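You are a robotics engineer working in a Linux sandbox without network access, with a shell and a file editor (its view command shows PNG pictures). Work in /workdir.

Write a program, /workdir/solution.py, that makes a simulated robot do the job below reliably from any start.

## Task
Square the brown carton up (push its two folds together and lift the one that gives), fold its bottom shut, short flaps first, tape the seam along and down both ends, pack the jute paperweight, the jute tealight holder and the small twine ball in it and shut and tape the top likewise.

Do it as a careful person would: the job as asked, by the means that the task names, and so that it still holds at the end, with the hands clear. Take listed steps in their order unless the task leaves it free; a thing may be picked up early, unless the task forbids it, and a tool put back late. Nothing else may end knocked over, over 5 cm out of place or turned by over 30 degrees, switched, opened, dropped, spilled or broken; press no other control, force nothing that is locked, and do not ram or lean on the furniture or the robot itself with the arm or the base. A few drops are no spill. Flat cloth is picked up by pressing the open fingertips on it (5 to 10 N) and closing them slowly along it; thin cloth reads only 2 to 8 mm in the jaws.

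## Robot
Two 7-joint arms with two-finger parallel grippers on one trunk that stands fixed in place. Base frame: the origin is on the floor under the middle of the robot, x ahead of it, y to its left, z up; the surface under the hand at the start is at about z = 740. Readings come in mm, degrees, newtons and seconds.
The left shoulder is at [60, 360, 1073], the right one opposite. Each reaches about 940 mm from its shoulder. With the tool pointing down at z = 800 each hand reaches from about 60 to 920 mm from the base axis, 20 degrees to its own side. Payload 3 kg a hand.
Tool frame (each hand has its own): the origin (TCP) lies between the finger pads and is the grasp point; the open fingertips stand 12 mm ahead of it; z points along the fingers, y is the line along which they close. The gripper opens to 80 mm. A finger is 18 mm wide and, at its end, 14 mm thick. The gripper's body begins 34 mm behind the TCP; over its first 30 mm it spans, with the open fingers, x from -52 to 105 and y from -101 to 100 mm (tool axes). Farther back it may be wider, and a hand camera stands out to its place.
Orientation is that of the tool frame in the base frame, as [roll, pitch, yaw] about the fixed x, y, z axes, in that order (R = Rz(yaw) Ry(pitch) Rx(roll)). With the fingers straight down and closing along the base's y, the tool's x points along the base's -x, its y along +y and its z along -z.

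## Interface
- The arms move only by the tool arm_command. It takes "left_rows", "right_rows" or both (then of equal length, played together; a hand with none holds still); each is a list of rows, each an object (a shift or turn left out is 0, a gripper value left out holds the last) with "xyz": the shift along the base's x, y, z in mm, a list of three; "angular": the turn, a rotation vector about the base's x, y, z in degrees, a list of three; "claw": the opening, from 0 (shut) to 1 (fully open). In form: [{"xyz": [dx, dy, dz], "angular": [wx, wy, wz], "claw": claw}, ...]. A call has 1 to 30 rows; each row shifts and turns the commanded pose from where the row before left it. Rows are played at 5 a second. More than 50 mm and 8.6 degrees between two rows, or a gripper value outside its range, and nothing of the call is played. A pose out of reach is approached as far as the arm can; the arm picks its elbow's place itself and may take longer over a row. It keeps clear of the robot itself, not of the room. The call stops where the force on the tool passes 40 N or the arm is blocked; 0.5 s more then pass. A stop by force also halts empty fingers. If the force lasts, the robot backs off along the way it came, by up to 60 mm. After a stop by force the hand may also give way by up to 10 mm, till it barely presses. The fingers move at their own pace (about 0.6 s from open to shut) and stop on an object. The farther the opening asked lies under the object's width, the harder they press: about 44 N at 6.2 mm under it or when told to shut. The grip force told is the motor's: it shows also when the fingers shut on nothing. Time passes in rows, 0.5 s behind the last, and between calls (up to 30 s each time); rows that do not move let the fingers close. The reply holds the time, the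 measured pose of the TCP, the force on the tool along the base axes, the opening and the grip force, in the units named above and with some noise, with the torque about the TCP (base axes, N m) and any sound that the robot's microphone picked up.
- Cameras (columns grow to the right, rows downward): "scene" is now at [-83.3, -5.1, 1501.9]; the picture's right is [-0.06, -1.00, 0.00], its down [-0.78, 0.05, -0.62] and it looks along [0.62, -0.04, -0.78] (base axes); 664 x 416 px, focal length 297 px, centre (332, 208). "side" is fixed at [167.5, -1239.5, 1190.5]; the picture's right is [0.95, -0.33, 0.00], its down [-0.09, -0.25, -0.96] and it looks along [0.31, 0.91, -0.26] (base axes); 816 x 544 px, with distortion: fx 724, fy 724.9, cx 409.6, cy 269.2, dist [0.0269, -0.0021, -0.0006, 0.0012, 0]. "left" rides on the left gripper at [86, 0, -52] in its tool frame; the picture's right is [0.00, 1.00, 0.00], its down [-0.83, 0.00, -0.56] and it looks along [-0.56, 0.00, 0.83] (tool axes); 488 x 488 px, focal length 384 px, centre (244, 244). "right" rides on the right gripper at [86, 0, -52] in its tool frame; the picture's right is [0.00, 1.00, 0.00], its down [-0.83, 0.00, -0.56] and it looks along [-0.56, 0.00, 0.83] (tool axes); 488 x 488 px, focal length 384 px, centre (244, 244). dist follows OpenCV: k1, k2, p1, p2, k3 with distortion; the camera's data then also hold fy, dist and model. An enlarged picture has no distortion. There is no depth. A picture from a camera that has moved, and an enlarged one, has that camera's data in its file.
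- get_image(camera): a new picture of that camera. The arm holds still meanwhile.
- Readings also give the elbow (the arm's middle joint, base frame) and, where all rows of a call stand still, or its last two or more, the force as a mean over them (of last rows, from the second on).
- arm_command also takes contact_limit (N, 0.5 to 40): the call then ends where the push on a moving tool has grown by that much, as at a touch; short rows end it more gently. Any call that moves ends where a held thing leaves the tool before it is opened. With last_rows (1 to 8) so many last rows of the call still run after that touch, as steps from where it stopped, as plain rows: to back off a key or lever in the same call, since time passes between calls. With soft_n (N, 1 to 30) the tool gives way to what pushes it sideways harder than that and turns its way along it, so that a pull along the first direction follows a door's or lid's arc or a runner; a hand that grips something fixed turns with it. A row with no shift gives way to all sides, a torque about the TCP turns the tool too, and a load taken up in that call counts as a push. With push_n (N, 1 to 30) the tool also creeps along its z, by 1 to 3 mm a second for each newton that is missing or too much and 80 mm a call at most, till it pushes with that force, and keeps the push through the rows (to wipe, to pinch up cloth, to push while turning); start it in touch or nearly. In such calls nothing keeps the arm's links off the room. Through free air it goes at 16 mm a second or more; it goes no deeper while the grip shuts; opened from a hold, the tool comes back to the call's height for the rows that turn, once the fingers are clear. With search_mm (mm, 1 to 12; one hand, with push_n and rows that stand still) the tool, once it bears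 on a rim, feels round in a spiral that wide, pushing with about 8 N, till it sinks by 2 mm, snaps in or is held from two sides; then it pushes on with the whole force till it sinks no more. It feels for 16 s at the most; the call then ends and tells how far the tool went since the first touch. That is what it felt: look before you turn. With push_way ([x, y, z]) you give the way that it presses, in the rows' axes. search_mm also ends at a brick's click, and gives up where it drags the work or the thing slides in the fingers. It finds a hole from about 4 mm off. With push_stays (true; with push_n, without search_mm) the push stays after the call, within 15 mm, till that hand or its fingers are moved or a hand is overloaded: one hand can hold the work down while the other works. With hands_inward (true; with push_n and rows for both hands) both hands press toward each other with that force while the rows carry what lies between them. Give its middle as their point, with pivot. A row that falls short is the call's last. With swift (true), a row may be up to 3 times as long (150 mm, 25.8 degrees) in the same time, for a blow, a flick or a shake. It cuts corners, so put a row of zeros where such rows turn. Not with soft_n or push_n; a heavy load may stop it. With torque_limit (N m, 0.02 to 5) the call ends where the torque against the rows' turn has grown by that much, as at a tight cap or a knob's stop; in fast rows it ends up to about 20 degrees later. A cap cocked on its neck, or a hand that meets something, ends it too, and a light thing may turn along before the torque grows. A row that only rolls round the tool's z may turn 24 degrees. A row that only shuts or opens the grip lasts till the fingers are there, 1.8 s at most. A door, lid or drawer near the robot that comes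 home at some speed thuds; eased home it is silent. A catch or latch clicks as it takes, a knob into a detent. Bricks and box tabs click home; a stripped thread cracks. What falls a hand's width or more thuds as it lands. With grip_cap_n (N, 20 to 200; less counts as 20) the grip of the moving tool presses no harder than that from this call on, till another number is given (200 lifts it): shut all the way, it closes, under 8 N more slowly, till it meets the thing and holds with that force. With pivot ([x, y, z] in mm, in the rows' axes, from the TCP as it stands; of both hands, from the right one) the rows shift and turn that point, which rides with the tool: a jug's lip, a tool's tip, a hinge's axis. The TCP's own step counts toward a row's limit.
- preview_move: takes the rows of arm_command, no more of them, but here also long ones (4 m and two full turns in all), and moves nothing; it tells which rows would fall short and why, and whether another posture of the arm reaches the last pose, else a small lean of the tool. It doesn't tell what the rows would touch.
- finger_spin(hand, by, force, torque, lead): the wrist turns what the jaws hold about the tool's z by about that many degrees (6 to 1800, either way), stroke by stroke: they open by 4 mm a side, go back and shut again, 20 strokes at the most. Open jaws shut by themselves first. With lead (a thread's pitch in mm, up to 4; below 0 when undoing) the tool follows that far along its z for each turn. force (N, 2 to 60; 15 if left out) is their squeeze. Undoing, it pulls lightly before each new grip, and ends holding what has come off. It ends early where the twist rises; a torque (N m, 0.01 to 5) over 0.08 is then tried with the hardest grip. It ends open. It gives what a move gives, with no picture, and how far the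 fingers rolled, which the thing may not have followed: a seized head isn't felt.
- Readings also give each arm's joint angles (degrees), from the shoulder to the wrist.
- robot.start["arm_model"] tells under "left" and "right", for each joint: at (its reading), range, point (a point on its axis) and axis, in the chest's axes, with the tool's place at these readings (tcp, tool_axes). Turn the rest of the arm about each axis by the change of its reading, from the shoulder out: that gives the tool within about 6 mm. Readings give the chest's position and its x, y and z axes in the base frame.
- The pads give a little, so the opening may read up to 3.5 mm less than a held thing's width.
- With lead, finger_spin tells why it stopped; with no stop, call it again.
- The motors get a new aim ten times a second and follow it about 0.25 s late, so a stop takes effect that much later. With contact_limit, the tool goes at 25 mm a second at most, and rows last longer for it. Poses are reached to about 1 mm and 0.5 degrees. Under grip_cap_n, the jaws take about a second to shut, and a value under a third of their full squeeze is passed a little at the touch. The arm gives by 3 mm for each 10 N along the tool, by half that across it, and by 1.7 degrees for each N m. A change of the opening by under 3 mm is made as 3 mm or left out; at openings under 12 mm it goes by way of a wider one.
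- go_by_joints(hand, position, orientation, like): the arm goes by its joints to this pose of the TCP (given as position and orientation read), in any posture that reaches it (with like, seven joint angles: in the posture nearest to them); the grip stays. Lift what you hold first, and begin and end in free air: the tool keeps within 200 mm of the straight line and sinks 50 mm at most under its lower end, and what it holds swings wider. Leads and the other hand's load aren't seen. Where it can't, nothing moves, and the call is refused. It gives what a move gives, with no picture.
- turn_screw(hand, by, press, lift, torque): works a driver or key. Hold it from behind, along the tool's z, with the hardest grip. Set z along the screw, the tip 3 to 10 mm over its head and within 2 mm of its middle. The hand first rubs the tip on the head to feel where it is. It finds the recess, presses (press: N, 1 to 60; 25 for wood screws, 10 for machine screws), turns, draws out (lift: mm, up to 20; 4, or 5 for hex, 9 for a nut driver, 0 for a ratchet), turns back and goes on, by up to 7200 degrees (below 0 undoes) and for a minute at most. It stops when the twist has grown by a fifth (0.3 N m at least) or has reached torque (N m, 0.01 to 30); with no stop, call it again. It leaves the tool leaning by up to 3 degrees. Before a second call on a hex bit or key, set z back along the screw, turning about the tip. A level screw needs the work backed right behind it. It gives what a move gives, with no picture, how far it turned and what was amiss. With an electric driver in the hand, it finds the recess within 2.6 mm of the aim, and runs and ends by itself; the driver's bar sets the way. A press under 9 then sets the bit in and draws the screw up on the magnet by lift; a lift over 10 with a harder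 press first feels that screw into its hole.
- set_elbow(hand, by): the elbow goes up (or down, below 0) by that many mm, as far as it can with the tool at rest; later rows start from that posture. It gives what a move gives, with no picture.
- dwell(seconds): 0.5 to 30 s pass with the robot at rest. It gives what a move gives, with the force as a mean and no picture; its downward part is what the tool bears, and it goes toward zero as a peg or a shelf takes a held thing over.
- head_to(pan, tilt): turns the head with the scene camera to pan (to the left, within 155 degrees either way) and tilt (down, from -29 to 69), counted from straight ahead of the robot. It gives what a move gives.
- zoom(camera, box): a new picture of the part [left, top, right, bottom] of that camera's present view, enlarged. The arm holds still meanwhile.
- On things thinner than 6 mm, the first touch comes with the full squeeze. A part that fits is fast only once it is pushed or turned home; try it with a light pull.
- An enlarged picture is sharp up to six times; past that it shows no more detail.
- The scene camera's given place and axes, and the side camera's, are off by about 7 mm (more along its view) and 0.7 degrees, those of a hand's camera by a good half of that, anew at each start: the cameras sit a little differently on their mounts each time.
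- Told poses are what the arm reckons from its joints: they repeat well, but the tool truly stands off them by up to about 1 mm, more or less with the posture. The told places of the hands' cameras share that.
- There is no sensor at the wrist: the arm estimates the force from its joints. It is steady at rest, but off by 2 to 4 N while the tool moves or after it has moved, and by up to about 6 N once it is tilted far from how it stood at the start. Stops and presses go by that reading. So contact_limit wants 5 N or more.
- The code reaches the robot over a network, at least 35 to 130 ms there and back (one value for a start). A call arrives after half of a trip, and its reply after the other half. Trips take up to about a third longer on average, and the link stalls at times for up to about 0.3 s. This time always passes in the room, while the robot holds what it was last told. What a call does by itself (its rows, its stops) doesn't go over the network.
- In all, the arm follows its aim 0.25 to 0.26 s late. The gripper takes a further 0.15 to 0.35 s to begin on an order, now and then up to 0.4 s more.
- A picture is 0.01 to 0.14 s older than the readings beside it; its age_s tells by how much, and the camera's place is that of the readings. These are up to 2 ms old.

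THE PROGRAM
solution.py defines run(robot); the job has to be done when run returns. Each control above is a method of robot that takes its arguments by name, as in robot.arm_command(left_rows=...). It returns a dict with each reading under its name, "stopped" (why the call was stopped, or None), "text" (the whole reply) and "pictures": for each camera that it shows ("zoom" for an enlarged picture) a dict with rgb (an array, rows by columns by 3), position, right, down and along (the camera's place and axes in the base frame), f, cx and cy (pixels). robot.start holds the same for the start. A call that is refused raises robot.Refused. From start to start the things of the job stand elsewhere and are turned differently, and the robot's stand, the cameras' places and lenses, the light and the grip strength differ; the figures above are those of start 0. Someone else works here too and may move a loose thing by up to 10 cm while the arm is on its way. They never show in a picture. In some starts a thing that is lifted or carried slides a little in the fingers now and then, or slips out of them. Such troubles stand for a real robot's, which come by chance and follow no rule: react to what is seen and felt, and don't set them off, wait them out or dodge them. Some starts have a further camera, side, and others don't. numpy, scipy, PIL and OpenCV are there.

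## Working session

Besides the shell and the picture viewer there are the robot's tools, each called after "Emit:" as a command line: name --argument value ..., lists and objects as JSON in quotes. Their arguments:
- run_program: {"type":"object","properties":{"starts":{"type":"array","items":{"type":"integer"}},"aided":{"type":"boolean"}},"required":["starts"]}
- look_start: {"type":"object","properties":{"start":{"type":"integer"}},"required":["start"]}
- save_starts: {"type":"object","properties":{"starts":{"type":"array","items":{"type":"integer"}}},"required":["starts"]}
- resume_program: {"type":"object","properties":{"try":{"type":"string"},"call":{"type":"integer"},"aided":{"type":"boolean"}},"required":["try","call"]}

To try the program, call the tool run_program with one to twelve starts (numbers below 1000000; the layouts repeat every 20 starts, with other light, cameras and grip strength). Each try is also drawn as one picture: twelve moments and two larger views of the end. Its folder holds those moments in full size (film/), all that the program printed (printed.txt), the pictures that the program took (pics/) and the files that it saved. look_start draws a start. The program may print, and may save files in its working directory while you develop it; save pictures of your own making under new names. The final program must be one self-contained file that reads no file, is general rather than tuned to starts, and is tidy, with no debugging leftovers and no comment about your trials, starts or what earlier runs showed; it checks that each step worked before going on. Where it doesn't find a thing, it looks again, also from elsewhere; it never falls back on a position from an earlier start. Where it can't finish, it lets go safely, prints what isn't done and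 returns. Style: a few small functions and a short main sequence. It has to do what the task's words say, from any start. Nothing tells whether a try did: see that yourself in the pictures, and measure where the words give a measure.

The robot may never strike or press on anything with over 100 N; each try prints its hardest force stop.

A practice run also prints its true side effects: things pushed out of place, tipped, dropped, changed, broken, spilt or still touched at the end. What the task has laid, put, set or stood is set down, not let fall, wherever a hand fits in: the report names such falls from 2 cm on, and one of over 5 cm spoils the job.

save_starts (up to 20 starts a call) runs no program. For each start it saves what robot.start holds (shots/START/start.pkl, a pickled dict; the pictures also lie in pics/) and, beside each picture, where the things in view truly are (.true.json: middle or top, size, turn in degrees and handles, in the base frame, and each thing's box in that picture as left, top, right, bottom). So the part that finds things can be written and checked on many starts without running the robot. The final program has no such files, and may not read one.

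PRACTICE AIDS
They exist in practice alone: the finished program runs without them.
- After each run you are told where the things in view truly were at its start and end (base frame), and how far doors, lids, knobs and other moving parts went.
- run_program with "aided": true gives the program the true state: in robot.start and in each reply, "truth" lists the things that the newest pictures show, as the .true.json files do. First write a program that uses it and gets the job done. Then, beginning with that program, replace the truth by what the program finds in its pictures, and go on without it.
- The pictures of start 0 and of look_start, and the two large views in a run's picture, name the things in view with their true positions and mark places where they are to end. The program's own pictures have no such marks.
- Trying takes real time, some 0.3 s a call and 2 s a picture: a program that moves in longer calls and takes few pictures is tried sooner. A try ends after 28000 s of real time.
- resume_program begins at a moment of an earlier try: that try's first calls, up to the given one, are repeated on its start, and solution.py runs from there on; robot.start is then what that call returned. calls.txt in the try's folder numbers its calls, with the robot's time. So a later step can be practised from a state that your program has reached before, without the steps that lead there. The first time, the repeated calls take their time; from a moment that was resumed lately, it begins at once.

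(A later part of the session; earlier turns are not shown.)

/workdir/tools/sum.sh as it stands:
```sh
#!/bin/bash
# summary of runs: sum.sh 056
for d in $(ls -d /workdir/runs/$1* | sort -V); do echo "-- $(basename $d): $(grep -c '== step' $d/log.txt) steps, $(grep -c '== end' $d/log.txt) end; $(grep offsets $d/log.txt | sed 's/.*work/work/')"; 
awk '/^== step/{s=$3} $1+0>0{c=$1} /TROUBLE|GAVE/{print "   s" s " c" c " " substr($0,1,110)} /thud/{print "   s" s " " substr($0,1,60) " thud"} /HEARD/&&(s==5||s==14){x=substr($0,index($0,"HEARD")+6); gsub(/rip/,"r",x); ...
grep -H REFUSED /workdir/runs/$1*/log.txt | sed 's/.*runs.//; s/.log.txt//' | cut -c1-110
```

Emit:
run_program --starts '[123,124,125,126,127,128,129,130,131,132,133,134]' --aided true

```text
start 123: the program ran to its end; ended at 1057 s after 543 calls; force stops 0; side effects: none; picture: runs/094_start123/film.png
truly, at the start (base frame, mm): brown carton middle [470.0, -240.0, 742.0], turned -90.0 degrees; jute paperweight middle [505.0, 95.0, 765.0], turned -153.0 degrees; brown carton inside top [425.0, -240.0, 828.0], turned -90.0 degrees; jute tealight holder middle [459.0, 184.0, 769.0], turned -153.0 degrees; small twine ball middle [551.0, 6.0, 770.0], turned -153.0 degrees; brown carton back wall middle [470.0, -410.0, 752.0], turned to 178.0 degrees (shut 90.0, open 0.0); brown carton left wall middle [470.0, -205.0, 749.0], turned to 2.0 degrees (shut 90.0, open 0.0); brown carton back bottom flap middle [376.0, -410.0, 752.0], turned to 0.0 degrees (shut 90.0, open 0.0); brown carton back top flap middle [564.0, -410.0, 752.0], turned to 0.0 degrees (shut 90.0, open 0.0); brown carton front bottom flap middle [376.0, -240.0, 742.0], turned to 0.0 degrees (shut 90.0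, open 0.0); brown carton right wall middle [470.0, -445.0, 745.0], turned to 2.0 degrees (shut 90.0, open 0.0); brown carton front top flap middle [564.0, -240.0, 742.0], turned to 0.0 degrees (shut 90.0, open 0.0); brown carton left bottom flap middle [380.0, -205.0, 749.0], turned to 0.0 degrees (shut 90.0, open 0.0); brown carton left top flap middle [560.0, -205.0, 749.0], turned to 0.0 degrees (shut 90.0, open 0.0); brown carton right bottom flap middle [380.0, -445.0, 745.0], turned to -0.0 degrees (shut 90.0, open 0.0); brown carton right top flap middle [560.0, -445.0, 745.0], turned to -0.0 degrees (shut 90.0, open 0.0)
truly, at the end (base frame, mm): brown carton middle [476.0, -192.0, 792.0], turned -90.0 degrees; jute paperweight middle [413.0, -101.0, 764.0], turned -178.0 degrees; brown carton inside top [389.0, -192.0, 748.0], turned -90.0 degrees; jute tealight holder middle [413.0, -270.0, 767.0], turned -123.0 degrees; small twine ball middle [409.0, -186.0, 764.0], turned -127.0 degrees; red tape gun middle [500.0, -629.0, 769.0], turned 0.0 degrees; brown carton right wall middle [390.0, -317.0, 792.0], turned to 88.3 degrees (shut 90.0, open 0.0); brown carton right top flap middle [388.0, -274.0, 839.0], turned to 90.0 degrees (shut 90.0, open 0.0); lining kit tray middle [610.0, 608.0, 758.0], turned -90.0 degrees
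truly, parts that move: brown carton back wall turns from 90 (shut) to 0 (open) degrees: 178 at the start, 50.1 to 178 on the way, 91.7 at the end; brown carton left wall turns from 90 (shut) to 0 (open) degrees: 2 at the start, 2 to 129.9 on the way, 88.3 at the end; brown carton back bottom flap turns from 90 (shut) to 0 (open) degrees: 0 at the start, -0.2 to 90.2 on the way, 90 at the end; brown carton back top flap turns from 90 (shut) to 0 (open) degrees: 0 at the start, -1.2 to 90.3 on the way, 90.3 at the end; brown carton front bottom flap turns from 90 (shut) to 0 (open) degrees: 0 at the start, -1.6 to 90.3 on the way, 90 at the end; brown carton right wall turns from 90 (shut) to 0 (open) degrees: 2 at the start, 2 to 129.9 on the way, 88.3 at the end; brown carton front top flap turns from 90 (shut) to 0 (open) degrees: 0 at the start, -0.5 to 90.2 on the way, 90.2 at the end; brown carton left bottom flap turns from 90 (shut) to 0 (open) degrees: 0 at the start, -3.9 to 125.2 on the way, 89.7 at the end

start 124: the program ran to its end; ended at 1077 s after 572 calls; force stops 0; side effects: none; picture: runs/094_start124/film.png
truly, at the start (base frame, mm): jute paperweight middle [720.0, 152.0, 765.0], turned 34.0 degrees; brown carton inside top [525.0, -190.0, 828.0], turned -90.0 degrees; jute tealight holder middle [776.0, 69.0, 769.0], turned 34.0 degrees; small twine ball middle [664.0, 235.0, 770.0], turned 34.0 degrees; brown carton back bottom flap middle [476.0, -360.0, 752.0], turned to 0.0 degrees (shut 90.0, open 0.0); brown carton back wall middle [570.0, -360.0, 752.0], turned to 178.0 degrees (shut 90.0, open 0.0); brown carton right bottom flap middle [480.0, -395.0, 745.0], turned to -0.0 degrees (shut 90.0, open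 0.0); brown carton right wall middle [570.0, -395.0, 745.0], turned to 2.0 degrees (shut 90.0, open 0.0); project board middle [720.0, 152.0, 744.0], turned 34.0 degrees; brown carton front bottom flap middle [476.0, -190.0, 742.0], turned to 0.0 degrees (shut 90.0, open 0.0); brown carton left bottom flap middle [480.0, -155.0, 749.0], turned to 0.0 degrees (shut 90.0, open 0.0); brown carton back top flap middle [664.0, -360.0, 752.0], turned to 0.0 degrees (shut 90.0, open 0.0); brown carton left wall middle [570.0, -155.0, 749.0], turned to 2.0 degrees (shut 90.0, open 0.0); brown carton right top flap middle [660.0, -395.0, 745.0], turned to -0.0 degrees (shut 90.0, open 0.0); brown carton front top flap middle [664.0, -190.0, 742.0], turned to 0.0 degrees (shut 90.0, open 0.0); brown carton left top flap middle [660.0, -155.0, 749.0], turned to 0.0 degrees (shut 90.0, open 0.0)
truly, at the end (base frame, mm): brown carton middle [545.0, -219.0, 792.0], turned -90.0 degrees; jute paperweight middle [477.0, -128.0, 764.0], turned 2.0 degrees; brown carton inside top [459.0, -220.0, 748.0], turned -90.0 degrees; jute tealight holder middle [481.0, -291.0, 767.0], turned 51.0 degrees; small twine ball middle [479.0, -212.0, 764.0], turned 52.0 degrees; red tape gun middle [602.0, -579.0, 769.0], turned 0.0 degrees; brown carton right wall middle [459.0, -344.0, 792.0], turned to 88.2 degrees (shut 90.0, open 0.0); brown carton right top flap middle [458.0, -301.0, 839.0], turned to 90.0 degrees (shut 90.0, open 0.0); brown carton front top flap middle [502.0, -219.0, 843.0], turned to 90.2 degrees (shut 90.0, open 0.0); brown carton right bottom flap middle [458.0, -301.0, 745.0], turned to 89.7 degrees (shut 90.0, open 0.0); brown carton back top flap middle [415.0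, -225.0, 843.0], turned to 90.3 degrees (shut 90.0, open 0.0)
truly, parts that move: brown carton back bottom flap turns from 90 (shut) to 0 (open) degrees: 0 at the start, -1.5 to 90.3 on the way, 90 at the end; brown carton back wall turns from 90 (shut) to 0 (open) degrees: 178 at the start, 49.2 to 178 on the way, 91.8 at the end; brown carton right bottom flap turns from 90 (shut) to 0 (open) degrees: -0 at the start, -0.2 to 124.6 on the way, 89.7 at the end; brown carton right wall turns from 90 (shut) to 0 (open) degrees: 2 at the start, 2 to 130.8 on the way, 88.2 at the end; brown carton front bottom flap turns from 90 (shut) to 0 (open) degrees: 0 at the start, 0 to 90.3 on the way, 90 at the end; brown carton left bottom flap turns from 90 (shut) to 0 (open) degrees: 0 at the start, -3.5 to 122.7 on the way, 89.7 at the end; brown carton back top flap turns from 90 (shut) to 0 (open) degrees: 0 at the start, -4 to 90.3 on the way, 90.3 at the end; brown carton left wall turns from 90 (shut) to 0 (open) degrees: 2 at the start, 2 to 130.8 on the way, 88.2 at the end

start 125: the program ran to its end; ended at 1321 s after 683 calls; force stops 0; side effects: none; picture: runs/094_start125/film.png
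truly, at the start (base frame, mm): brown carton middle [637.0, -209.0, 742.0], turned -89.0 degrees; jute paperweight middle [703.0, 113.0, 765.0], turned -158.0 degrees; brown carton inside top [592.0, -210.0, 828.0], turned -89.0 degrees; jute tealight holder middle [666.0, 206.0, 769.0], turned -158.0 degrees; small twine ball middle [741.0, 21.0, 770.0], turned -158.0 degrees; brown carton left bottom flap middle [546.0, -176.0, 749.0], turned to 0.0 degrees (shut 90.0, open 0.0); brown carton front bottom flap middle [543.0, -211.0, 742.0], turned to 0.0 degrees (shut 90.0, open 0.0); project board middle [703.0, 113.0, 744.0], turned -158.0 degrees; brown carton back bottom flap middle [546.0, -381.0, 752.0], turned to 0.0 degrees (shut 90.0, open 0.0); brown carton left wall middle [636.0, -174.0, 749.0], turned to 2.0 degrees (shut 90.0, open 0.0); brown carton back wall middle [639.0, -379.0, 752.0], turned to 178.0 degrees (shut 90.0, open 0.0); brown carton left top flap middle [726.0, -173.0, 749.0], turned to 0.0 degrees (shut 90.0, open 0.0); brown carton front top flap middle [730.0, -208.0, 742.0], turned to 0.0 degrees (shut 90.0, open 0.0); brown carton back top flap middle [733.0, -378.0, 752.0], turned to 0.0 degrees (shut 90.0, open 0.0)
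truly, at the end (base frame, mm): brown carton middle [669.0, -162.0, 792.0], turned -91.0 degrees; jute paperweight middle [604.0, -70.0, 764.0], turned -179.0 degrees; brown carton inside top [582.0, -161.0, 748.0], turned -91.0 degrees; small twine ball middle [602.0, -156.0, 764.0], turned -118.0 degrees; red tape gun middle [767.0, -625.0, 769.0], turned -2.0 degrees; brown carton right top flap middle [580.0, -242.0, 839.0], turned to 90.0 degrees (shut 90.0, open 0.0)
truly, parts that move: brown carton left bottom flap turns from 90 (shut) to 0 (open) degrees: 0 at the start, -3.7 to 122.1 on the way, 89.7 at the end; brown carton front bottom flap turns from 90 (shut) to 0 (open) degrees: 0 at the start, 0 to 90.3 on the way, 90 at the end; brown carton back bottom flap turns from 90 (shut) to 0 (open) degrees: 0 at the start, -1.9 to 90.2 on the way, 90 at the end; brown carton left wall turns from 90 (shut) to 0 (open) degrees: 2 at the start, 2 to 132.3 on the way, 88.3 at the end; brown carton back wall turns from 90 (shut) to 0 (open) degrees: 178 at the start, 47.7 to 178 on the way, 91.7 at the end; brown carton left top flap turns from 90 (shut) to 0 (open) degrees: 0 at the start, -0.5 to 122 on the way, 90 at the end; brown carton front top flap turns from 90 (shut) to 0 (open) degrees: 0 at the start, 0 to 90.3 on the way, 90.2 at the end; brown carton back top flap turns from 90 (shut) to 0 (open) degrees: 0 at the start, -4.5 to 90.3 on the way, 90.3 at the end
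Trouble: the small twine ball was missed.

start 126: the program ran to its end; ended at 1158 s after 595 calls; force stops 0; side effects: none; picture: runs/094_start126/film.png
truly, at the start (base frame, mm): jute paperweight middle [419.0, 121.0, 765.0], turned -8.0 degrees; brown carton inside top [364.0, -213.0, 828.0], turned -67.0 degrees; jute tealight holder middle [405.0, 22.0, 769.0], turned -8.0 degrees; small twine ball middle [432.0, 220.0, 770.0], turned -8.0 degrees; brown carton back wall middle [473.0, -352.0, 752.0], turned to 178.0 degrees (shut 90.0, open 0.0); brown carton back bottom flap middle [387.0, -389.0, 752.0], turned to 0.0 degrees (shut 90.0, open 0.0); brown carton back top flap middle [559.0, -314.0, 752.0], turned to 0.0 degrees (shut 90.0, open 0.0); brown carton right wall middle [487.0, -384.0, 745.0], turned to 2.0 degrees (shut 90.0, open 0.0); brown carton right bottom flap middle [404.0, -420.0, 745.0], turned to -0.0 degrees (shut 90.0, open 0.0); brown carton right top flap middle [569.0, -348.0, 745.0], turned to -0.0 degrees (shut 90.0, open 0.0); brown carton left wall middle [391.0, -163.0, 749.0], turned to 2.0 degrees (shut 90.0, open 0.0); brown carton front bottom flap middle [319.0, -233.0, 742.0], turned to 0.0 degrees (shut 90.0, open 0.0); brown carton front top flap middle [491.0, -158.0, 742.0], turned to 0.0 degrees (shut 90.0, open 0.0); brown carton left bottom flap middle [309.0, -199.0, 749.0], turned to 0.0 degrees (shut 90.0, open 0.0); brown carton left top flap middle [474.0, -128.0, 749.0], turned to 0.0 degrees (shut 90.0, open 0.0); carton leaflet middle [771.0, -118.0, 873.0], turned -87.0 degrees
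truly, at the end (base frame, mm): brown carton middle [474.0, -289.0, 792.0], turned -91.0 degrees; jute paperweight middle [410.0, -195.0, 764.0], turned -1.0 degrees; brown carton inside top [387.0, -287.0, 748.0], turned -91.0 degrees; jute tealight holder middle [408.0, -359.0, 767.0], turned 23.0 degrees; small twine ball middle [407.0, -278.0, 764.0], turned 25.0 degrees; red tape gun middle [514.0, -572.0, 769.0], turned 11.0 degrees; brown carton right top flap middle [386.0, -366.0, 839.0], turned to 90.0 degrees (shut 90.0, open 0.0); brown carton right wall middle [385.0, -409.0, 792.0], turned to 89.7 degrees (shut 90.0, open 0.0); brown carton front top flap middle [431.0, -288.0, 843.0], turned to 90.2 degrees (shut 90.0, open 0.0); brown carton back top flap middle [343.0, -287.0, 843.0], turned to 90.3 degrees (shut 90.0, open 0.0); brown carton right bottom flap middle [386.0, -366.0, 745.0], turned to 89.7 degrees (shut 90.0, open 0.0); brown carton back wall middle [300.0, -286.0, 792.0], turned to 90.3 degrees (shut 90.0, open 0.0); brown carton front bottom flap middle [431.0, -288.0, 742.0], turned to 90.0 degrees (shut 90.0, open 0.0); brown carton left top flap middle [388.0, -209.0, 839.0], turned to 90.0 degrees (shut 90.0, open 0.0); lining kit tray middle [610.0, 658.0, 758.0], turned -90.0 degrees; brown carton back bottom flap middle [343.0, -287.0, 742.0], turned to 90.0 degrees (shut 90.0, open 0.0)
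truly, parts that move: brown carton back wall turns from 90 (shut) to 0 (open) degrees: 178 at the start, 49.6 to 178 on the way, 90.3 at the end; brown carton back bottom flap turns from 90 (shut) to 0 (open) degrees: 0 at the start, 0 to 90.3 on the way, 90 at the end; brown carton back top flap turns from 90 (shut) to 0 (open) degrees: 0 at the start, -3.6 to 90.3 on the way, 90.3 at the end; brown carton right wall turns from 90 (shut) to 0 (open) degrees: 2 at the start, 2 to 130.4 on the way, 89.7 at the end; brown carton right bottom flap turns from 90 (shut) to 0 (open) degrees: -0 at the start, -0.1 to 127.7 on the way, 89.7 at the end; brown carton right top flap turns from 90 (shut) to 0 (open) degrees: -0 at the start, -1.9 to 125 on the way, 90 at the end; brown carton left wall turns from 90 (shut) to 0 (open) degrees: 2 at the start, 2 to 130.4 on the way, 89.7 at the end; brown carton front bottom flap turns from 90 (shut) to 0 (open) degrees: 0 at the start, -1.5 to 90.3 on the way, 90 at the end

start 127: the program ran to its end; ended at 1070 s after 546 calls; force stops 0; side effects: none; picture: runs/094_start127/film.png
truly, at the start (base frame, mm): brown carton middle [470.0, -140.0, 742.0], turned -90.0 degrees; jute paperweight middle [566.0, 148.0, 765.0], turned 98.0 degrees; brown carton inside top [425.0, -140.0, 828.0], turned -90.0 degrees; jute tealight holder middle [665.0, 162.0, 769.0], turned 98.0 degrees; small twine ball middle [467.0, 134.0, 770.0], turned 98.0 degrees; project board middle [566.0, 148.0, 744.0], turned 98.0 degrees; brown carton back top flap middle [564.0, -310.0, 752.0], turned to 0.0 degrees (shut 90.0, open 0.0); brown carton right top flap middle [560.0, -345.0, 745.0], turned to -0.0 degrees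 (shut 90.0, open 0.0); carton leaflet middle [765.0, -195.0, 873.0], turned -90.0 degrees; brown carton back wall middle [470.0, -310.0, 752.0], turned to 178.0 degrees (shut 90.0, open 0.0); brown carton right wall middle [470.0, -345.0, 745.0], turned to 2.0 degrees (shut 90.0, open 0.0); red tape gun middle [500.0, -530.0, 769.0], turned 0.0 degrees; brown carton front top flap middle [564.0, -140.0, 742.0], turned to 0.0 degrees (shut 90.0, open 0.0); brown carton left top flap middle [560.0, -105.0, 749.0], turned to 0.0 degrees (shut 90.0, open 0.0); brown carton left wall middle [470.0, -105.0, 749.0], turned to 2.0 degrees (shut 90.0, open 0.0); brown carton back bottom flap middle [376.0, -310.0, 752.0], turned to 0.0 degrees (shut 90.0, open 0.0)
truly, at the end (base frame, mm): brown carton middle [476.0, -185.0, 792.0], turned -90.0 degrees; jute paperweight middle [411.0, -93.0, 764.0], turned -179.0 degrees; brown carton inside top [389.0, -185.0, 748.0], turned -90.0 degrees; jute tealight holder middle [411.0, -255.0, 767.0], turned 122.0 degrees; small twine ball middle [409.0, -175.0, 764.0], turned 122.0 degrees; red tape gun middle [500.0, -529.0, 769.0], turned 0.0 degrees; brown carton right top flap middle [389.0, -264.0, 839.0], turned to 90.0 degrees (shut 90.0, open 0.0); brown carton right wall middle [389.0, -308.0, 792.0], turned to 89.7 degrees (shut 90.0, open 0.0); brown carton front top flap middle [432.0, -185.0, 843.0], turned to 90.2 degrees (shut 90.0, open 0.0); brown carton right bottom flap middle [389.0, -264.0, 745.0], turned to 89.7 degrees (shut 90.0, open 0.0); brown carton back top flap middle [345.0, -186.0, 843.0], turned to 90.3 degrees (shut 90.0, open 0.0); lining kit tray middle [610.0, 708.0, 758.0], turned -90.0 degrees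; brown carton back wall middle [302.0, -187.0, 792.0], turned to 90.3 degrees (shut 90.0, open 0.0); brown carton front bottom flap middle [432.0, -185.0, 742.0], turned to 90.0 degrees (shut 90.0, open 0.0)
truly, parts that move: brown carton back top flap turns from 90 (shut) to 0 (open) degrees: 0 at the start, -2.1 to 90.3 on the way, 90.3 at the end; brown carton right top flap turns from 90 (shut) to 0 (open) degrees: -0 at the start, -1.9 to 124.5 on the way, 90 at the end; brown carton back wall turns from 90 (shut) to 0 (open) degrees: 178 at the start, 49.6 to 178 on the way, 90.3 at the end; brown carton right wall turns from 90 (shut) to 0 (open) degrees: 2 at the start, 2 to 130.4 on the way, 89.7 at the end; brown carton front top flap turns from 90 (shut) to 0 (open) degrees: 0 at the start, -0.1 to 90.3 on the way, 90.2 at the end; brown carton left top flap turns from 90 (shut) to 0 (open) degrees: 0 at the start, -1.3 to 123.7 on the way, 90 at the end; brown carton left wall turns from 90 (shut) to 0 (open) degrees: 2 at the start, 2 to 130.4 on the way, 89.7 at the end; brown carton back bottom flap turns from 90 (shut) to 0 (open) degrees: 0 at the start, 0 to 90.3 on the way, 90 at the end

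start 128: the program ran to its end; ended at 1444 s after 743 calls; force stops 0; side effects: none; picture: runs/094_start128/film.png
truly, at the start (base frame, mm): jute paperweight middle [751.0, 112.0, 765.0], turned 35.0 degrees; brown carton inside top [621.0, -238.0, 828.0], turned -61.0 degrees; jute tealight holder middle [809.0, 31.0, 769.0], turned 35.0 degrees; small twine ball middle [693.0, 194.0, 770.0], turned 35.0 degrees; project board middle [751.0, 112.0, 744.0], turned 35.0 degrees; brown carton back bottom flap middle [660.0, -411.0, 752.0], turned to 0.0 degrees (shut 90.0, open 0.0); brown carton right bottom flap middle [680.0, -440.0, 745.0], turned to -0.0 degrees (shut 90.0, open 0.0); brown carton front bottom flap middle [578.0, -262.0, 742.0], turned to 0.0 degrees (shut 90.0, open 0.0); brown carton left bottom flap middle [564.0, -229.0, 749.0], turned to 0.0 degrees (shut 90.0, open 0.0); brown carton back wall middle [742.0, -366.0, 752.0], turned to 178.0 degrees (shut 90.0, open 0.0); brown carton right wall middle [759.0, -397.0, 745.0], turned to 2.0 degrees (shut 90.0, open 0.0); brown carton left wall middle [643.0, -186.0, 749.0], turned to 2.0 degrees (shut 90.0, open 0.0); brown carton left top flap middle [722.0, -143.0, 749.0], turned to 0.0 degrees (shut 90.0, open 0.0); red tape gun middle [719.0, -593.0, 769.0], turned 19.0 degrees; brown carton back top flap middle [824.0, -320.0, 752.0], turned to 0.0 degrees (shut 90.0, open 0.0); brown carton front top flap middle [743.0, -171.0, 742.0], turned to 0.0 degrees (shut 90.0, open 0.0)
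truly, at the end (base frame, mm): brown carton middle [672.0, -139.0, 792.0], turned -90.0 degrees; jute paperweight middle [605.0, -49.0, 764.0], turned 1.0 degrees; brown carton inside top [585.0, -139.0, 748.0], turned -90.0 degrees; jute tealight holder middle [591.0, -214.0, 767.0], turned 56.0 degrees; small twine ball middle [605.0, -131.0, 764.0], turned 55.0 degrees; red tape gun middle [720.0, -592.0, 769.0], turned 19.0 degrees; brown carton right wall middle [585.0, -263.0, 792.0], turned to 88.3 degrees (shut 90.0, open 0.0); brown carton right top flap middle [584.0, -220.0, 839.0], turned to 90.0 degrees (shut 90.0, open 0.0)
truly, parts that move: brown carton back bottom flap turns from 90 (shut) to 0 (open) degrees: 0 at the start, -1.4 to 90.3 on the way, 90 at the end; brown carton right bottom flap turns from 90 (shut) to 0 (open) degrees: -0 at the start, -0.1 to 122.1 on the way, 89.7 at the end; brown carton front bottom flap turns from 90 (shut) to 0 (open) degrees: 0 at the start, 0 to 90.3 on the way, 90 at the end; brown carton left bottom flap turns from 90 (shut) to 0 (open) degrees: 0 at the start, -3.2 to 125 on the way, 89.7 at the end; brown carton back wall turns from 90 (shut) to 0 (open) degrees: 178 at the start, 47.1 to 178 on the way, 91.7 at the end; brown carton right wall turns from 90 (shut) to 0 (open) degrees: 2 at the start, 2 to 132.9 on the way, 88.3 at the end; brown carton left wall turns from 90 (shut) to 0 (open) degrees: 2 at the start, 2 to 132.9 on the way, 88.3 at the end; brown carton left top flap turns from 90 (shut) to 0 (open) degrees: 0 at the start, -1.3 to 123.1 on the way, 90 at the end
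Trouble: the right hand met nothing to press on.

start 129: the program ran to its end; ended at 1091 s after 573 calls; force stops 0; side effects: none; picture: runs/094_start129/film.png
truly, at the start (base frame, mm): jute paperweight middle [628.0, 199.0, 765.0], turned -84.0 degrees; brown carton inside top [505.0, -188.0, 828.0], turned -72.0 degrees; jute tealight holder middle [528.0, 188.0, 769.0], turned -84.0 degrees; small twine ball middle [727.0, 210.0, 770.0], turned -84.0 degrees; project board middle [628.0, 199.0, 744.0], turned -84.0 degrees; brown carton front bottom flap middle [458.0, -203.0, 742.0], turned to 0.0 degrees (shut 90.0, open 0.0); brown carton back bottom flap middle [511.0, -364.0, 752.0], turned to 0.0 degrees (shut 90.0, open 0.0); brown carton back wall middle [600.0, -335.0, 752.0], turned to 178.0 degrees (shut 90.0, open 0.0); brown carton left bottom flap middle [450.0, -169.0, 749.0], turned to 0.0 degrees (shut 90.0, open 0.0); brown carton left wall middle [536.0, -140.0, 749.0], turned to 2.0 degrees (shut 90.0, open 0.0); brown carton right bottom flap middle [525.0, -397.0, 745.0], turned to -0.0 degrees (shut 90.0, open 0.0); brown carton right wall middle [611.0, -369.0, 745.0], turned to 2.0 degrees (shut 90.0, open 0.0); brown carton front top flap middle [636.0, -144.0, 742.0], turned to 0.0 degrees (shut 90.0, open 0.0); brown carton back top flap middle [689.0, -306.0, 752.0], turned to 0.0 degrees (shut 90.0, open 0.0); brown carton left top flap middle [621.0, -112.0, 749.0], turned to 0.0 degrees (shut 90.0, open 0.0); red tape gun middle [632.0, -511.0, 769.0], turned 5.0 degrees
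truly, at the end (base frame, mm): brown carton middle [591.0, -215.0, 792.0], turned -91.0 degrees; jute paperweight middle [525.0, -123.0, 764.0], turned 1.0 degrees; brown carton inside top [504.0, -213.0, 748.0], turned -91.0 degrees; jute tealight holder middle [526.0, -289.0, 767.0], turned -72.0 degrees; small twine ball middle [551.0, -219.0, 767.0], turned 17.0 degrees; red tape gun middle [635.0, -510.0, 769.0], turned 5.0 degrees; brown carton right top flap middle [502.0, -295.0, 839.0], turned to 90.0 degrees (shut 90.0, open 0.0); brown carton right wall middle [503.0, -338.0, 792.0], turned to 88.2 degrees (shut 90.0, open 0.0); brown carton front top flap middle [548.0, -214.0, 843.0], turned to 90.2 degrees (shut 90.0, open 0.0); brown carton back top flap middle [460.0, -218.0, 843.0], turned to 90.3 degrees (shut 90.0, open 0.0); brown carton right bottom flap middle [502.0, -295.0, 745.0], turned to 89.7 degrees (shut 90.0, open 0.0); brown carton back wall middle [417.0, -217.0, 792.0], turned to 91.8 degrees (shut 90.0, open 0.0); brown carton front bottom flap middle [548.0, -214.0, 742.0], turned to 90.0 degrees (shut 90.0, open 0.0); brown carton left top flap middle [506.0, -137.0, 839.0], turned to 90.0 degrees (shut 90.0, open 0.0); brown carton back bottom flap middle [460.0, -218.0, 742.0], turned to 90.0 degrees (shut 90.0, open 0.0)
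truly, parts that move: brown carton front bottom flap turns from 90 (shut) to 0 (open) degrees: 0 at the start, 0 to 90.3 on the way, 90 at the end; brown carton back bottom flap turns from 90 (shut) to 0 (open) degrees: 0 at the start, -1.8 to 90.3 on the way, 90 at the end; brown carton back wall turns from 90 (shut) to 0 (open) degrees: 178 at the start, 48.5 to 178 on the way, 91.8 at the end; brown carton left bottom flap turns from 90 (shut) to 0 (open) degrees: 0 at the start, -3.4 to 127.3 on the way, 89.7 at the end; brown carton left wall turns from 90 (shut) to 0 (open) degrees: 2 at the start, 2 to 131.5 on the way, 88.2 at the end; brown carton right bottom flap turns from 90 (shut) to 0 (open) degrees: -0 at the start, -0.2 to 120.4 on the way, 89.7 at the end; brown carton right wall turns from 90 (shut) to 0 (open) degrees: 2 at the start, 2 to 131.5 on the way, 88.2 at the end; brown carton front top flap turns from 90 (shut) to 0 (open) degrees: 0 at the start, 0 to 90.3 on the way, 90.2 at the end
Trouble: the arm was stopped (stopped in row 13 (left hand): the held thing left the tool; the commanded pose is now the measured one).

start 130: the program ran to its end; ended at 1277 s after 653 calls; force stops 0; side effects: none; picture: runs/094_start130/film.png
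truly, at the start (base frame, mm): brown carton middle [678.0, -224.0, 742.0], turned -71.0 degrees; jute paperweight middle [644.0, 161.0, 765.0], turned -171.0 degrees; brown carton inside top [636.0, -238.0, 828.0], turned -71.0 degrees; jute tealight holder middle [628.0, 260.0, 769.0], turned -171.0 degrees; small twine ball middle [660.0, 63.0, 770.0], turned -171.0 degrees; project board middle [644.0, 161.0, 744.0], turned -171.0 degrees; brown carton left bottom flap middle [582.0, -219.0, 749.0], turned to 0.0 degrees (shut 90.0, open 0.0); brown carton front bottom flap middle [589.0, -254.0, 742.0], turned to 0.0 degrees (shut 90.0, open 0.0); brown carton back bottom flap middle [643.0, -415.0, 752.0], turned to 0.0 degrees (shut 90.0, open 0.0); brown carton left wall middle [667.0, -191.0, 749.0], turned to 2.0 degrees (shut 90.0, open 0.0); brown carton right bottom flap middle [658.0, -447.0, 745.0], turned to -0.0 degrees (shut 90.0, open 0.0); brown carton back wall middle [732.0, -385.0, 752.0], turned to 178.0 degrees (shut 90.0, open 0.0); brown carton left top flap middle [752.0, -162.0, 749.0], turned to 0.0 degrees (shut 90.0, open 0.0); brown carton front top flap middle [767.0, -194.0, 742.0], turned to 0.0 degrees (shut 90.0, open 0.0)
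truly, at the end (base frame, mm): brown carton middle [628.0, -147.0, 792.0], turned -90.0 degrees; jute paperweight middle [565.0, -55.0, 764.0], turned -179.0 degrees; brown carton inside top [542.0, -147.0, 748.0], turned -90.0 degrees; jute tealight holder middle [566.0, -224.0, 767.0], turned -152.0 degrees; small twine ball middle [561.0, -140.0, 764.0], turned -152.0 degrees; red tape gun middle [703.0, -572.0, 769.0], turned -10.0 degrees; brown carton right top flap middle [540.0, -228.0, 839.0], turned to 90.0 degrees (shut 90.0, open 0.0)
truly, parts that move: brown carton left bottom flap turns from 90 (shut) to 0 (open) degrees: 0 at the start, -3.6 to 123.4 on the way, 89.7 at the end; brown carton front bottom flap turns from 90 (shut) to 0 (open) degrees: 0 at the start, -0.1 to 90.3 on the way, 90 at the end; brown carton back bottom flap turns from 90 (shut) to 0 (open) degrees: 0 at the start, -1.6 to 90.3 on the way, 90 at the end; brown carton left wall turns from 90 (shut) to 0 (open) degrees: 2 at the start, 2 to 130.9 on the way, 88.2 at the end; brown carton right bottom flap turns from 90 (shut) to 0 (open) degrees: -0 at the start, -0.4 to 121.8 on the way, 89.7 at the end; brown carton back wall turns from 90 (shut) to 0 (open) degrees: 178 at the start, 49.1 to 178 on the way, 91.8 at the end; brown carton left top flap turns from 90 (shut) to 0 (open) degrees: 0 at the start, -0.8 to 123.4 on the way, 90 at the end; brown carton front top flap turns from 90 (shut) to 0 (open) degrees: 0 at the start, -0.3 to 90.3 on the way, 90.2 at the end

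start 131: the program ran to its end; ended at 1052 s after 570 calls; force stops 1, the hardest at 40 N; side effects: none; picture: runs/094_start131/film.png
truly, at the start (base frame, mm): brown carton middle [467.0, -126.0, 742.0], turned -107.0 degrees; jute paperweight middle [470.0, 232.0, 765.0], turned -141.0 degrees; brown carton inside top [424.0, -113.0, 828.0], turned -107.0 degrees; jute tealight holder middle [408.0, 310.0, 769.0], turned -141.0 degrees; small twine ball middle [533.0, 154.0, 770.0], turned -141.0 degrees; brown carton front top flap middle [556.0, -155.0, 742.0], turned to 0.0 degrees (shut 90.0, open 0.0); brown carton left top flap middle [563.0, -120.0, 749.0], turned to 0.0 degrees (shut 90.0, open 0.0); brown carton back top flap middle [505.0, -317.0, 752.0], turned to 0.0 degrees (shut 90.0, open 0.0); brown carton left wall middle [477.0, -93.0, 749.0], turned to 2.0 degrees (shut 90.0, open 0.0); carton leaflet middle [787.0, -114.0, 873.0], turned -100.0 degrees; brown carton back wall middle [415.0, -288.0, 752.0], turned to 178.0 degrees (shut 90.0, open 0.0); project board middle [470.0, 232.0, 744.0], turned -141.0 degrees; brown carton left bottom flap middle [391.0, -66.0, 749.0], turned to 0.0 degrees (shut 90.0, open 0.0); brown carton front bottom flap middle [377.0, -98.0, 742.0], turned to 0.0 degrees (shut 90.0, open 0.0); brown carton back bottom flap middle [326.0, -260.0, 752.0], turned to 0.0 degrees (shut 90.0, open 0.0); brown carton right bottom flap middle [319.0, -295.0, 745.0], turned to -0.0 degrees (shut 90.0, open 0.0)
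truly, at the end (base frame, mm): brown carton middle [472.0, -185.0, 792.0], turned -89.0 degrees; jute paperweight middle [404.0, -94.0, 764.0], turned -179.0 degrees; brown carton inside top [386.0, -187.0, 748.0], turned -89.0 degrees; jute tealight holder middle [409.0, -257.0, 767.0], turned -132.0 degrees; small twine ball middle [405.0, -178.0, 764.0], turned -122.0 degrees; red tape gun middle [498.0, -492.0, 769.0], turned -24.0 degrees; brown carton right top flap middle [387.0, -266.0, 839.0], turned to 90.0 degrees (shut 90.0, open 0.0); brown carton right wall middle [388.0, -309.0, 792.0], turned to 89.8 degrees (shut 90.0, open 0.0); brown carton front top flap middle [429.0, -186.0, 843.0], turned to 90.2 degrees (shut 90.0, open 0.0); brown carton back top flap middle [342.0, -188.0, 843.0], turned to 90.3 degrees (shut 90.0, open 0.0); brown carton right bottom flap middle [387.0, -266.0, 745.0], turned to 89.7 degrees (shut 90.0, open 0.0); brown carton back wall middle [299.0, -189.0, 792.0], turned to 90.2 degrees (shut 90.0, open 0.0); brown carton front bottom flap middle [429.0, -186.0, 742.0], turned to 90.0 degrees (shut 90.0, open 0.0); brown carton left top flap middle [384.0, -109.0, 839.0], turned to 90.0 degrees (shut 90.0, open 0.0); brown carton back bottom flap middle [342.0, -188.0, 742.0], turned to 90.0 degrees (shut 90.0, open 0.0)
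truly, parts that move: brown carton front top flap turns from 90 (shut) to 0 (open) degrees: 0 at the start, 0 to 90.3 on the way, 90.2 at the end; brown carton left top flap turns from 90 (shut) to 0 (open) degrees: 0 at the start, -1.4 to 122 on the way, 90 at the end; brown carton back top flap turns from 90 (shut) to 0 (open) degrees: 0 at the start, -3.7 to 90.3 on the way, 90.3 at the end; brown carton left wall turns from 90 (shut) to 0 (open) degrees: 2 at the start, 2 to 125 on the way, 89.8 at the end; brown carton back wall turns from 90 (shut) to 0 (open) degrees: 178 at the start, 55 to 178 on the way, 90.2 at the end; brown carton left bottom flap turns from 90 (shut) to 0 (open) degrees: 0 at the start, -4.1 to 125.9 on the way, 89.7 at the end; brown carton front bottom flap turns from 90 (shut) to 0 (open) degrees: 0 at the start, -1.7 to 90.3 on the way, 90 at the end; brown carton back bottom flap turns from 90 (shut) to 0 (open) degrees: 0 at the start, 0 to 90.3 on the way, 90 at the end
Trouble: the hand met something beside the jute tealight holder.

start 132: the program ran to its end; ended at 1114 s after 663 calls; force stops 0; side effects: none; picture: runs/094_start132/film.png
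truly, at the start (base frame, mm): jute paperweight middle [551.0, 145.0, 765.0], turned -92.0 degrees; brown carton inside top [375.0, -140.0, 828.0], turned -90.0 degrees; jute tealight holder middle [451.0, 148.0, 769.0], turned -92.0 degrees; small twine ball middle [651.0, 142.0, 770.0], turned -92.0 degrees; carton leaflet middle [715.0, -195.0, 873.0], turned -90.0 degrees; project board middle [551.0, 145.0, 744.0], turned -92.0 degrees; brown carton back top flap middle [514.0, -310.0, 752.0], turned to 0.0 degrees (shut 90.0, open 0.0); brown carton right top flap middle [510.0, -345.0, 745.0], turned to -0.0 degrees (shut 90.0, open 0.0); brown carton back wall middle [420.0, -310.0, 752.0], turned to 178.0 degrees (shut 90.0, open 0.0); brown carton right wall middle [420.0, -345.0, 745.0], turned to 2.0 degrees (shut 90.0, open 0.0); brown carton front top flap middle [514.0, -140.0, 742.0], turned to 0.0 degrees (shut 90.0, open 0.0); brown carton left top flap middle [510.0, -105.0, 749.0], turned to 0.0 degrees (shut 90.0, open 0.0); red tape gun middle [450.0, -529.0, 769.0], turned 0.0 degrees; brown carton back bottom flap middle [326.0, -310.0, 752.0], turned to 0.0 degrees (shut 90.0, open 0.0); brown carton right bottom flap middle [330.0, -345.0, 745.0], turned to -0.0 degrees (shut 90.0, open 0.0); brown carton left wall middle [420.0, -105.0, 749.0], turned to 2.0 degrees (shut 90.0, open 0.0)
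truly, at the end (base frame, mm): brown carton middle [298.0, -167.0, 876.0], turned -90.0 degrees; jute paperweight middle [551.0, 145.0, 765.0], turned -92.0 degrees; brown carton inside top [385.0, -168.0, 921.0], turned -90.0 degrees; jute tealight holder middle [451.0, 148.0, 769.0], turned -92.0 degrees; small twine ball middle [651.0, 142.0, 770.0], turned -92.0 degrees; red tape gun middle [451.0, -529.0, 769.0], turned 0.0 degrees; brown carton right wall middle [384.0, -290.0, 876.0], turned to 89.9 degrees (shut 90.0, open 0.0); brown carton right bottom flap middle [385.0, -247.0, 923.0], turned to 90.0 degrees (shut 90.0, open 0.0); lining kit tray middle [560.0, 708.0, 758.0], turned -90.0 degrees; brown carton right top flap middle [384.0, -290.0, 787.0], turned to -0.0 degrees (shut 90.0, open 0.0)
truly, parts that move: brown carton back top flap turns from 90 (shut) to 0 (open) degrees: 0 at the start, 0 to 1.5 on the way, 0.7 at the end; brown carton right top flap turns from 90 (shut) to 0 (open) degrees: -0 at the start, -0 to -0 on the way, -0 at the end; brown carton back wall turns from 90 (shut) to 0 (open) degrees: 178 at the start, 50.2 to 178 on the way, 90.1 at the end; brown carton right wall turns from 90 (shut) to 0 (open) degrees: 2 at the start, 2 to 129.8 on the way, 89.9 at the end; brown carton front top flap turns from 90 (shut) to 0 (open) degrees: 0 at the start, 0 to 1.8 on the way, 1.7 at the end; brown carton left top flap turns from 90 (shut) to 0 (open) degrees: 0 at the start, 0 to 0 on the way, 0 at the end; brown carton back bottom flap turns from 90 (shut) to 0 (open) degrees: 0 at the start, -0.2 to 90.3 on the way, 89.9 at the end; brown carton right bottom flap turns from 90 (shut) to 0 (open) degrees: -0 at the start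, -0 to 126.7 on the way, 90 at the end
Trouble: the tape has a gap.
Trouble: the arm was stopped (stopped in row 5 (right hand): the held thing left the tool; the commanded pose is now the measured one).
Trouble: the tape has a gap.
Trouble: the tape has a gap.
Trouble: the tape has a gap.
GAVE UP 5

start 133: the program ran to its end; ended at 1115 s after 572 calls; force stops 0; side effects: none; picture: runs/094_start133/film.png
truly, at the start (base frame, mm): brown carton middle [523.0, -181.0, 742.0], turned -85.0 degrees; jute paperweight middle [645.0, 162.0, 765.0], turned 138.0 degrees; brown carton inside top [478.0, -185.0, 828.0], turned -85.0 degrees; jute tealight holder middle [712.0, 236.0, 769.0], turned 138.0 degrees; small twine ball middle [577.0, 87.0, 770.0], turned 138.0 degrees; brown carton front bottom flap middle [429.0, -189.0, 742.0], turned to 0.0 degrees (shut 90.0, open 0.0); brown carton left wall middle [520.0, -146.0, 749.0], turned to 2.0 degrees (shut 90.0, open 0.0); brown carton left bottom flap middle [430.0, -154.0, 749.0], turned to 0.0 degrees (shut 90.0, open 0.0); brown carton back wall middle [537.0, -351.0, 752.0], turned to 178.0 degrees (shut 90.0, open 0.0); brown carton back bottom flap middle [444.0, -359.0, 752.0], turned to 0.0 degrees (shut 90.0, open 0.0); brown carton left top flap middle [609.0, -139.0, 749.0], turned to 0.0 degrees (shut 90.0, open 0.0); brown carton front top flap middle [616.0, -173.0, 742.0], turned to 0.0 degrees (shut 90.0, open 0.0); brown carton right wall middle [540.0, -386.0, 745.0], turned to 2.0 degrees (shut 90.0, open 0.0); brown carton right bottom flap middle [451.0, -393.0, 745.0], turned to -0.0 degrees (shut 90.0, open 0.0); brown carton back top flap middle [631.0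, -342.0, 752.0], turned to 0.0 degrees (shut 90.0, open 0.0); brown carton right top flap middle [630.0, -378.0, 745.0], turned to -0.0 degrees (shut 90.0, open 0.0)
truly, at the end (base frame, mm): brown carton middle [545.0, -210.0, 792.0], turned -90.0 degrees; jute paperweight middle [478.0, -125.0, 763.0], turned -179.0 degrees; brown carton inside top [458.0, -210.0, 748.0], turned -90.0 degrees; jute tealight holder middle [485.0, -290.0, 767.0], turned 162.0 degrees; small twine ball middle [479.0, -204.0, 764.0], turned 158.0 degrees; red tape gun middle [604.0, -627.0, 769.0], turned -13.0 degrees; brown carton right wall middle [458.0, -335.0, 792.0], turned to 88.3 degrees (shut 90.0, open 0.0); brown carton right top flap middle [457.0, -291.0, 839.0], turned to 90.0 degrees (shut 90.0, open 0.0)
truly, parts that move: brown carton front bottom flap turns from 90 (shut) to 0 (open) degrees: 0 at the start, 0 to 90.3 on the way, 90 at the end; brown carton left wall turns from 90 (shut) to 0 (open) degrees: 2 at the start, 2 to 130.6 on the way, 88.3 at the end; brown carton left bottom flap turns from 90 (shut) to 0 (open) degrees: 0 at the start, -3.9 to 126.6 on the way, 89.7 at the end; brown carton back wall turns from 90 (shut) to 0 (open) degrees: 178 at the start, 49.4 to 178 on the way, 91.7 at the end; brown carton back bottom flap turns from 90 (shut) to 0 (open) degrees: 0 at the start, -1.3 to 90.3 on the way, 90 at the end; brown carton left top flap turns from 90 (shut) to 0 (open) degrees: 0 at the start, -1.6 to 121.7 on the way, 90 at the end; brown carton front top flap turns from 90 (shut) to 0 (open) degrees: 0 at the start, -1.7 to 90.2 on the way, 90.2 at the end; brown carton right wall turns from 90 (shut) to 0 (open) degrees: 2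 at the start, 2 to 130.6 on the way, 88.3 at the end

start 134: the program ran to its end; ended at 1203 s after 632 calls; force stops 1, the hardest at 40 N; side effects: none; picture: runs/094_start134/film.png
truly, at the start (base frame, mm): jute paperweight middle [578.0, 245.0, 765.0], turned 76.0 degrees; brown carton inside top [475.0, -90.0, 828.0], turned -90.0 degrees; jute tealight holder middle [675.0, 220.0, 769.0], turned 76.0 degrees; small twine ball middle [481.0, 270.0, 770.0], turned 76.0 degrees; project board middle [578.0, 245.0, 744.0], turned 76.0 degrees; carton leaflet middle [815.0, -145.0, 873.0], turned -90.0 degrees; brown carton back top flap middle [614.0, -260.0, 752.0], turned to 0.0 degrees (shut 90.0, open 0.0); brown carton front top flap middle [614.0, -90.0, 742.0], turned to 0.0 degrees (shut 90.0, open 0.0); brown carton right top flap middle [610.0, -295.0, 745.0], turned to -0.0 degrees (shut 90.0, open 0.0); brown carton left top flap middle [610.0, -55.0, 749.0], turned to 0.0 degrees (shut 90.0, open 0.0); brown carton back wall middle [520.0, -260.0, 752.0], turned to 178.0 degrees (shut 90.0, open 0.0); brown carton right wall middle [520.0, -295.0, 745.0], turned to 2.0 degrees (shut 90.0, open 0.0); brown carton left wall middle [520.0, -55.0, 749.0], turned to 2.0 degrees (shut 90.0, open 0.0); brown carton back bottom flap middle [426.0, -260.0, 752.0], turned to 0.0 degrees (shut 90.0, open 0.0); brown carton front bottom flap middle [426.0, -90.0, 742.0], turned to 0.0 degrees (shut 90.0, open 0.0); brown carton right bottom flap middle [430.0, -295.0, 745.0], turned to -0.0 degrees (shut 90.0, open 0.0)
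truly, at the end (base frame, mm): brown carton middle [492.0, -190.0, 792.0], turned -90.0 degrees; jute paperweight middle [424.0, -99.0, 764.0], turned 2.0 degrees; brown carton inside top [406.0, -190.0, 748.0], turned -90.0 degrees; jute tealight holder middle [429.0, -262.0, 767.0], turned 87.0 degrees; small twine ball middle [427.0, -183.0, 764.0], turned 89.0 degrees; red tape gun middle [550.0, -480.0, 769.0], turned 0.0 degrees; brown carton right top flap middle [405.0, -271.0, 839.0], turned to 90.0 degrees (shut 90.0, open 0.0); brown carton right wall middle [406.0, -314.0, 792.0], turned to 88.2 degrees (shut 90.0, open 0.0); brown carton front top flap middle [449.0, -190.0, 843.0], turned to 90.2 degrees (shut 90.0, open 0.0); brown carton back top flap middle [362.0, -195.0, 843.0], turned to 90.3 degrees (shut 90.0, open 0.0); brown carton right bottom flap middle [405.0, -271.0, 745.0], turned to 89.7 degrees (shut 90.0, open 0.0); brown carton back wall middle [319.0, -195.0, 792.0], turned to 91.8 degrees (shut 90.0, open 0.0); brown carton front bottom flap middle [449.0, -190.0, 742.0], turned to 90.0 degrees (shut 90.0, open 0.0); brown carton left top flap middle [407.0, -114.0, 839.0], turned to 90.0 degrees (shut 90.0, open 0.0); brown carton back bottom flap middle [362.0, -195.0, 742.0], turned to 90.0 degrees (shut 90.0, open 0.0)
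truly, parts that move: brown carton back top flap turns from 90 (shut) to 0 (open) degrees: 0 at the start, -1.7 to 90.3 on the way, 90.3 at the end; brown carton front top flap turns from 90 (shut) to 0 (open) degrees: 0 at the start, -0.3 to 90.3 on the way, 90.2 at the end; brown carton right top flap turns from 90 (shut) to 0 (open) degrees: -0 at the start, -2 to 125.1 on the way, 90 at the end; brown carton left top flap turns from 90 (shut) to 0 (open) degrees: 0 at the start, -1.3 to 124.4 on the way, 90 at the end; brown carton back wall turns from 90 (shut) to 0 (open) degrees: 178 at the start, 54.9 to 178 on the way, 91.8 at the end; brown carton right wall turns from 90 (shut) to 0 (open) degrees: 2 at the start, 2 to 125.1 on the way, 88.2 at the end; brown carton left wall turns from 90 (shut) to 0 (open) degrees: 2 at the start, 2 to 125.1 on the way, 88.2 at the end; brown carton back bottom flap turns from 90 (shut) to 0 (open) degrees: 0 at the start, -1.4 to 90.3 on the way, 90 at the end
Trouble: the arm was stopped (stopped in row 5 (right hand): the held thing left the tool; the commanded pose is now the measured one).
```

```bash
cd /workdir; tools/sum.sh 094 | cut -c1-260
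```

```text
-- 094_start123: 16 steps, 1 end; work [ 385. -170.] flat [ 415.  -320.5]
   g32.2 <6.6> r <16.4> r r <5.9> rrrrr r <6.2> r S <7.2> r <13.7> r r <6.0> rrrr r <10.1> r S
    min41 min55 min56
-- 094_start124: 16 steps, 1 end; work [ 455.5 -203.3] flat [ 455.5 -270.3]
   g20.2 <9.3> r <21.3> r r <8.0> rrrrrr r <7.7> r S <6.4> r <20.6> r r <8.0> rrrrr r <10.4> r Sr S
    min42 min59 min53
-- 094_start125: 16 steps, 1 end; work [ 582.6 -162.6] flat [ 565.6 -294.1]
   s12 c475 TROUBLE the small twine ball was missed
   g34.8 <5.4> r <18.3> r r <9.1> rrrrrr r <17.6> r S <6.3> r <13.3> r r <9.5> rrrrr r <13.2> r S
    min42 min60 min62
-- 094_start126: 16 steps, 1 end; work [ 385.  -270.6] flat [ 375.  -283.8]
   g23.4 <6.1> r <20.2> r r <6.6> rrrrrr r <9.8> r S <6.9> r <19.3> r r <7.1> rrrr r <9.5> r S
    min47 min53 min59
-- 094_start127: 16 steps, 1 end; work [ 385. -170.] flat [ 440.  -215.6]
   g26.1 <6.1> r <19.5> r r <7.5> rrrrr r <9.4> r S <6.6> r <17.3> r r <7.8> rrrrr r <8.9> r SrSr S
    min43 min55 min58
-- 094_start128: 16 steps, 1 end; work [ 585.1 -150. ] flat [ 568.1 -289.7]
   s5 c336 TROUBLE the right hand met nothing to press on
   g21.2 <3.1> r <25.8> r r <6.7> rrrrr r S <5.8> r <16.8> r r <8.2> rrrr r <15.3> rr S <6.1> r <17.3> r r <8.3> rrrrrr r <14.3> r Sr S
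    min45 min59 min63
-- 094_start129: 16 steps, 1 end; work [ 502.  -197.6] flat [ 467.6 -240.3]
   s12 404 pack:1068 arm L[568 15 987] F[2 -2 3] w22.9 | pap[526 -1 thud
   s12 c404 TROUBLE the arm was stopped (stopped in row 13 (left hand): the held thing left the tool; the commanded pose i
   g40.7 <8.6> r <18.2> r r <12.3> rrrrrr r <11.7> r S <6.5> r <13.8> r r <10.2> rrrrrr r <13.0> r S
    min41 min57 min54
-- 094_start130: 16 steps, 1 end; work [ 541.7 -150. ] flat [ 518.8 -295.7]
   g35.9 <5.5> r <18.4> r r <8.7> rrrr r <17.4> r S <6.4> r <14.2> r r <9.3> rrrrr r <14.4> r S
    min51 min58 min53
-- 094_start131: 16 steps, 1 end; work [ 385. -170.] flat [ 415.  -183.4]
   s10 c376 TROUBLE the hand met something beside the jute tealight holder
   g22.1 <6.5> r <18.2> r r <8.9> rrrrrr r <11.7> r S <6.9> r <21.4> r r <9.3> rrrr r <11.3> r S
    min48 min55 min63
-- 094_start132: 6 steps, 0 end; work [ 385. -170.] flat [ 390.  -215.8]
   s5 c300 TROUBLE the tape has a gap
   s5 c347 TROUBLE the arm was stopped (stopped in row 5 (right hand): the held thing left the tool; the commanded pose i
   s5 c461 TROUBLE the tape has a gap
   s5 c556 TROUBLE the tape has a gap
   s5 c651 TROUBLE the tape has a gap
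   s5 c663 GAVE UP 5
   g19.7 <6.7> <24.1> r <6.3> rrrrr r <10.2> r S <6.5> <6.3> <23.6> r <7.0> rrrrr r <12.0> r S <6.7> <20.9> r <7.5> rrrrrr r <10.3> r S <6.4> <19.7> r <7.6> rrrr r <11.2> r S
    min4[75 76 78 78 76 74  4  4  5 72 72 69 68 67 68 48 47 42] min5[75 76 77 78 75 74  5  5  6 72 70 69 67 66 67 47 45 45] min4[76 76 77 77 75 74  4  4  5 72 71 70 68 68 67 48 45 43] min5[76 76 78 77 75 74  6  5  5 72 72 69 68 67 68 48 46 43]
-- 094_start133: 16 steps, 1 end; work [ 451.7 -201. ] flat [ 456.7 -264.4]
   g34.8 <9.0> r <22.5> r r <10.1> rrrrr r <7.3> r S <6.4> r <15.6> r r <7.8> rrrrr r <10.7> r S
    min44 min58 min58
-- 094_start134: 16 steps, 1 end; work [ 404.  -172.4] flat [ 455.  -170.7]
   s14 c515 TROUBLE the arm was stopped (stopped in row 5 (right hand): the held thing left the tool; the commanded pose i
   g31.5 <9.5> r <16.9> r r <9.2> rrrrr r <10.3> r S <7.2> <7.1> r <16.0> r r <7.9> rrrrr r <8.9> r Sr S
    min48 min56 min64
094_start128:265 REFUSED go_by_joints left [ 350.  600. 1080.] (it found no way there; nothing moved)
094_start131:481 REFUSED go_by_joints left [ 350.  600. 1080.] (it found no way there; nothing moved)
```

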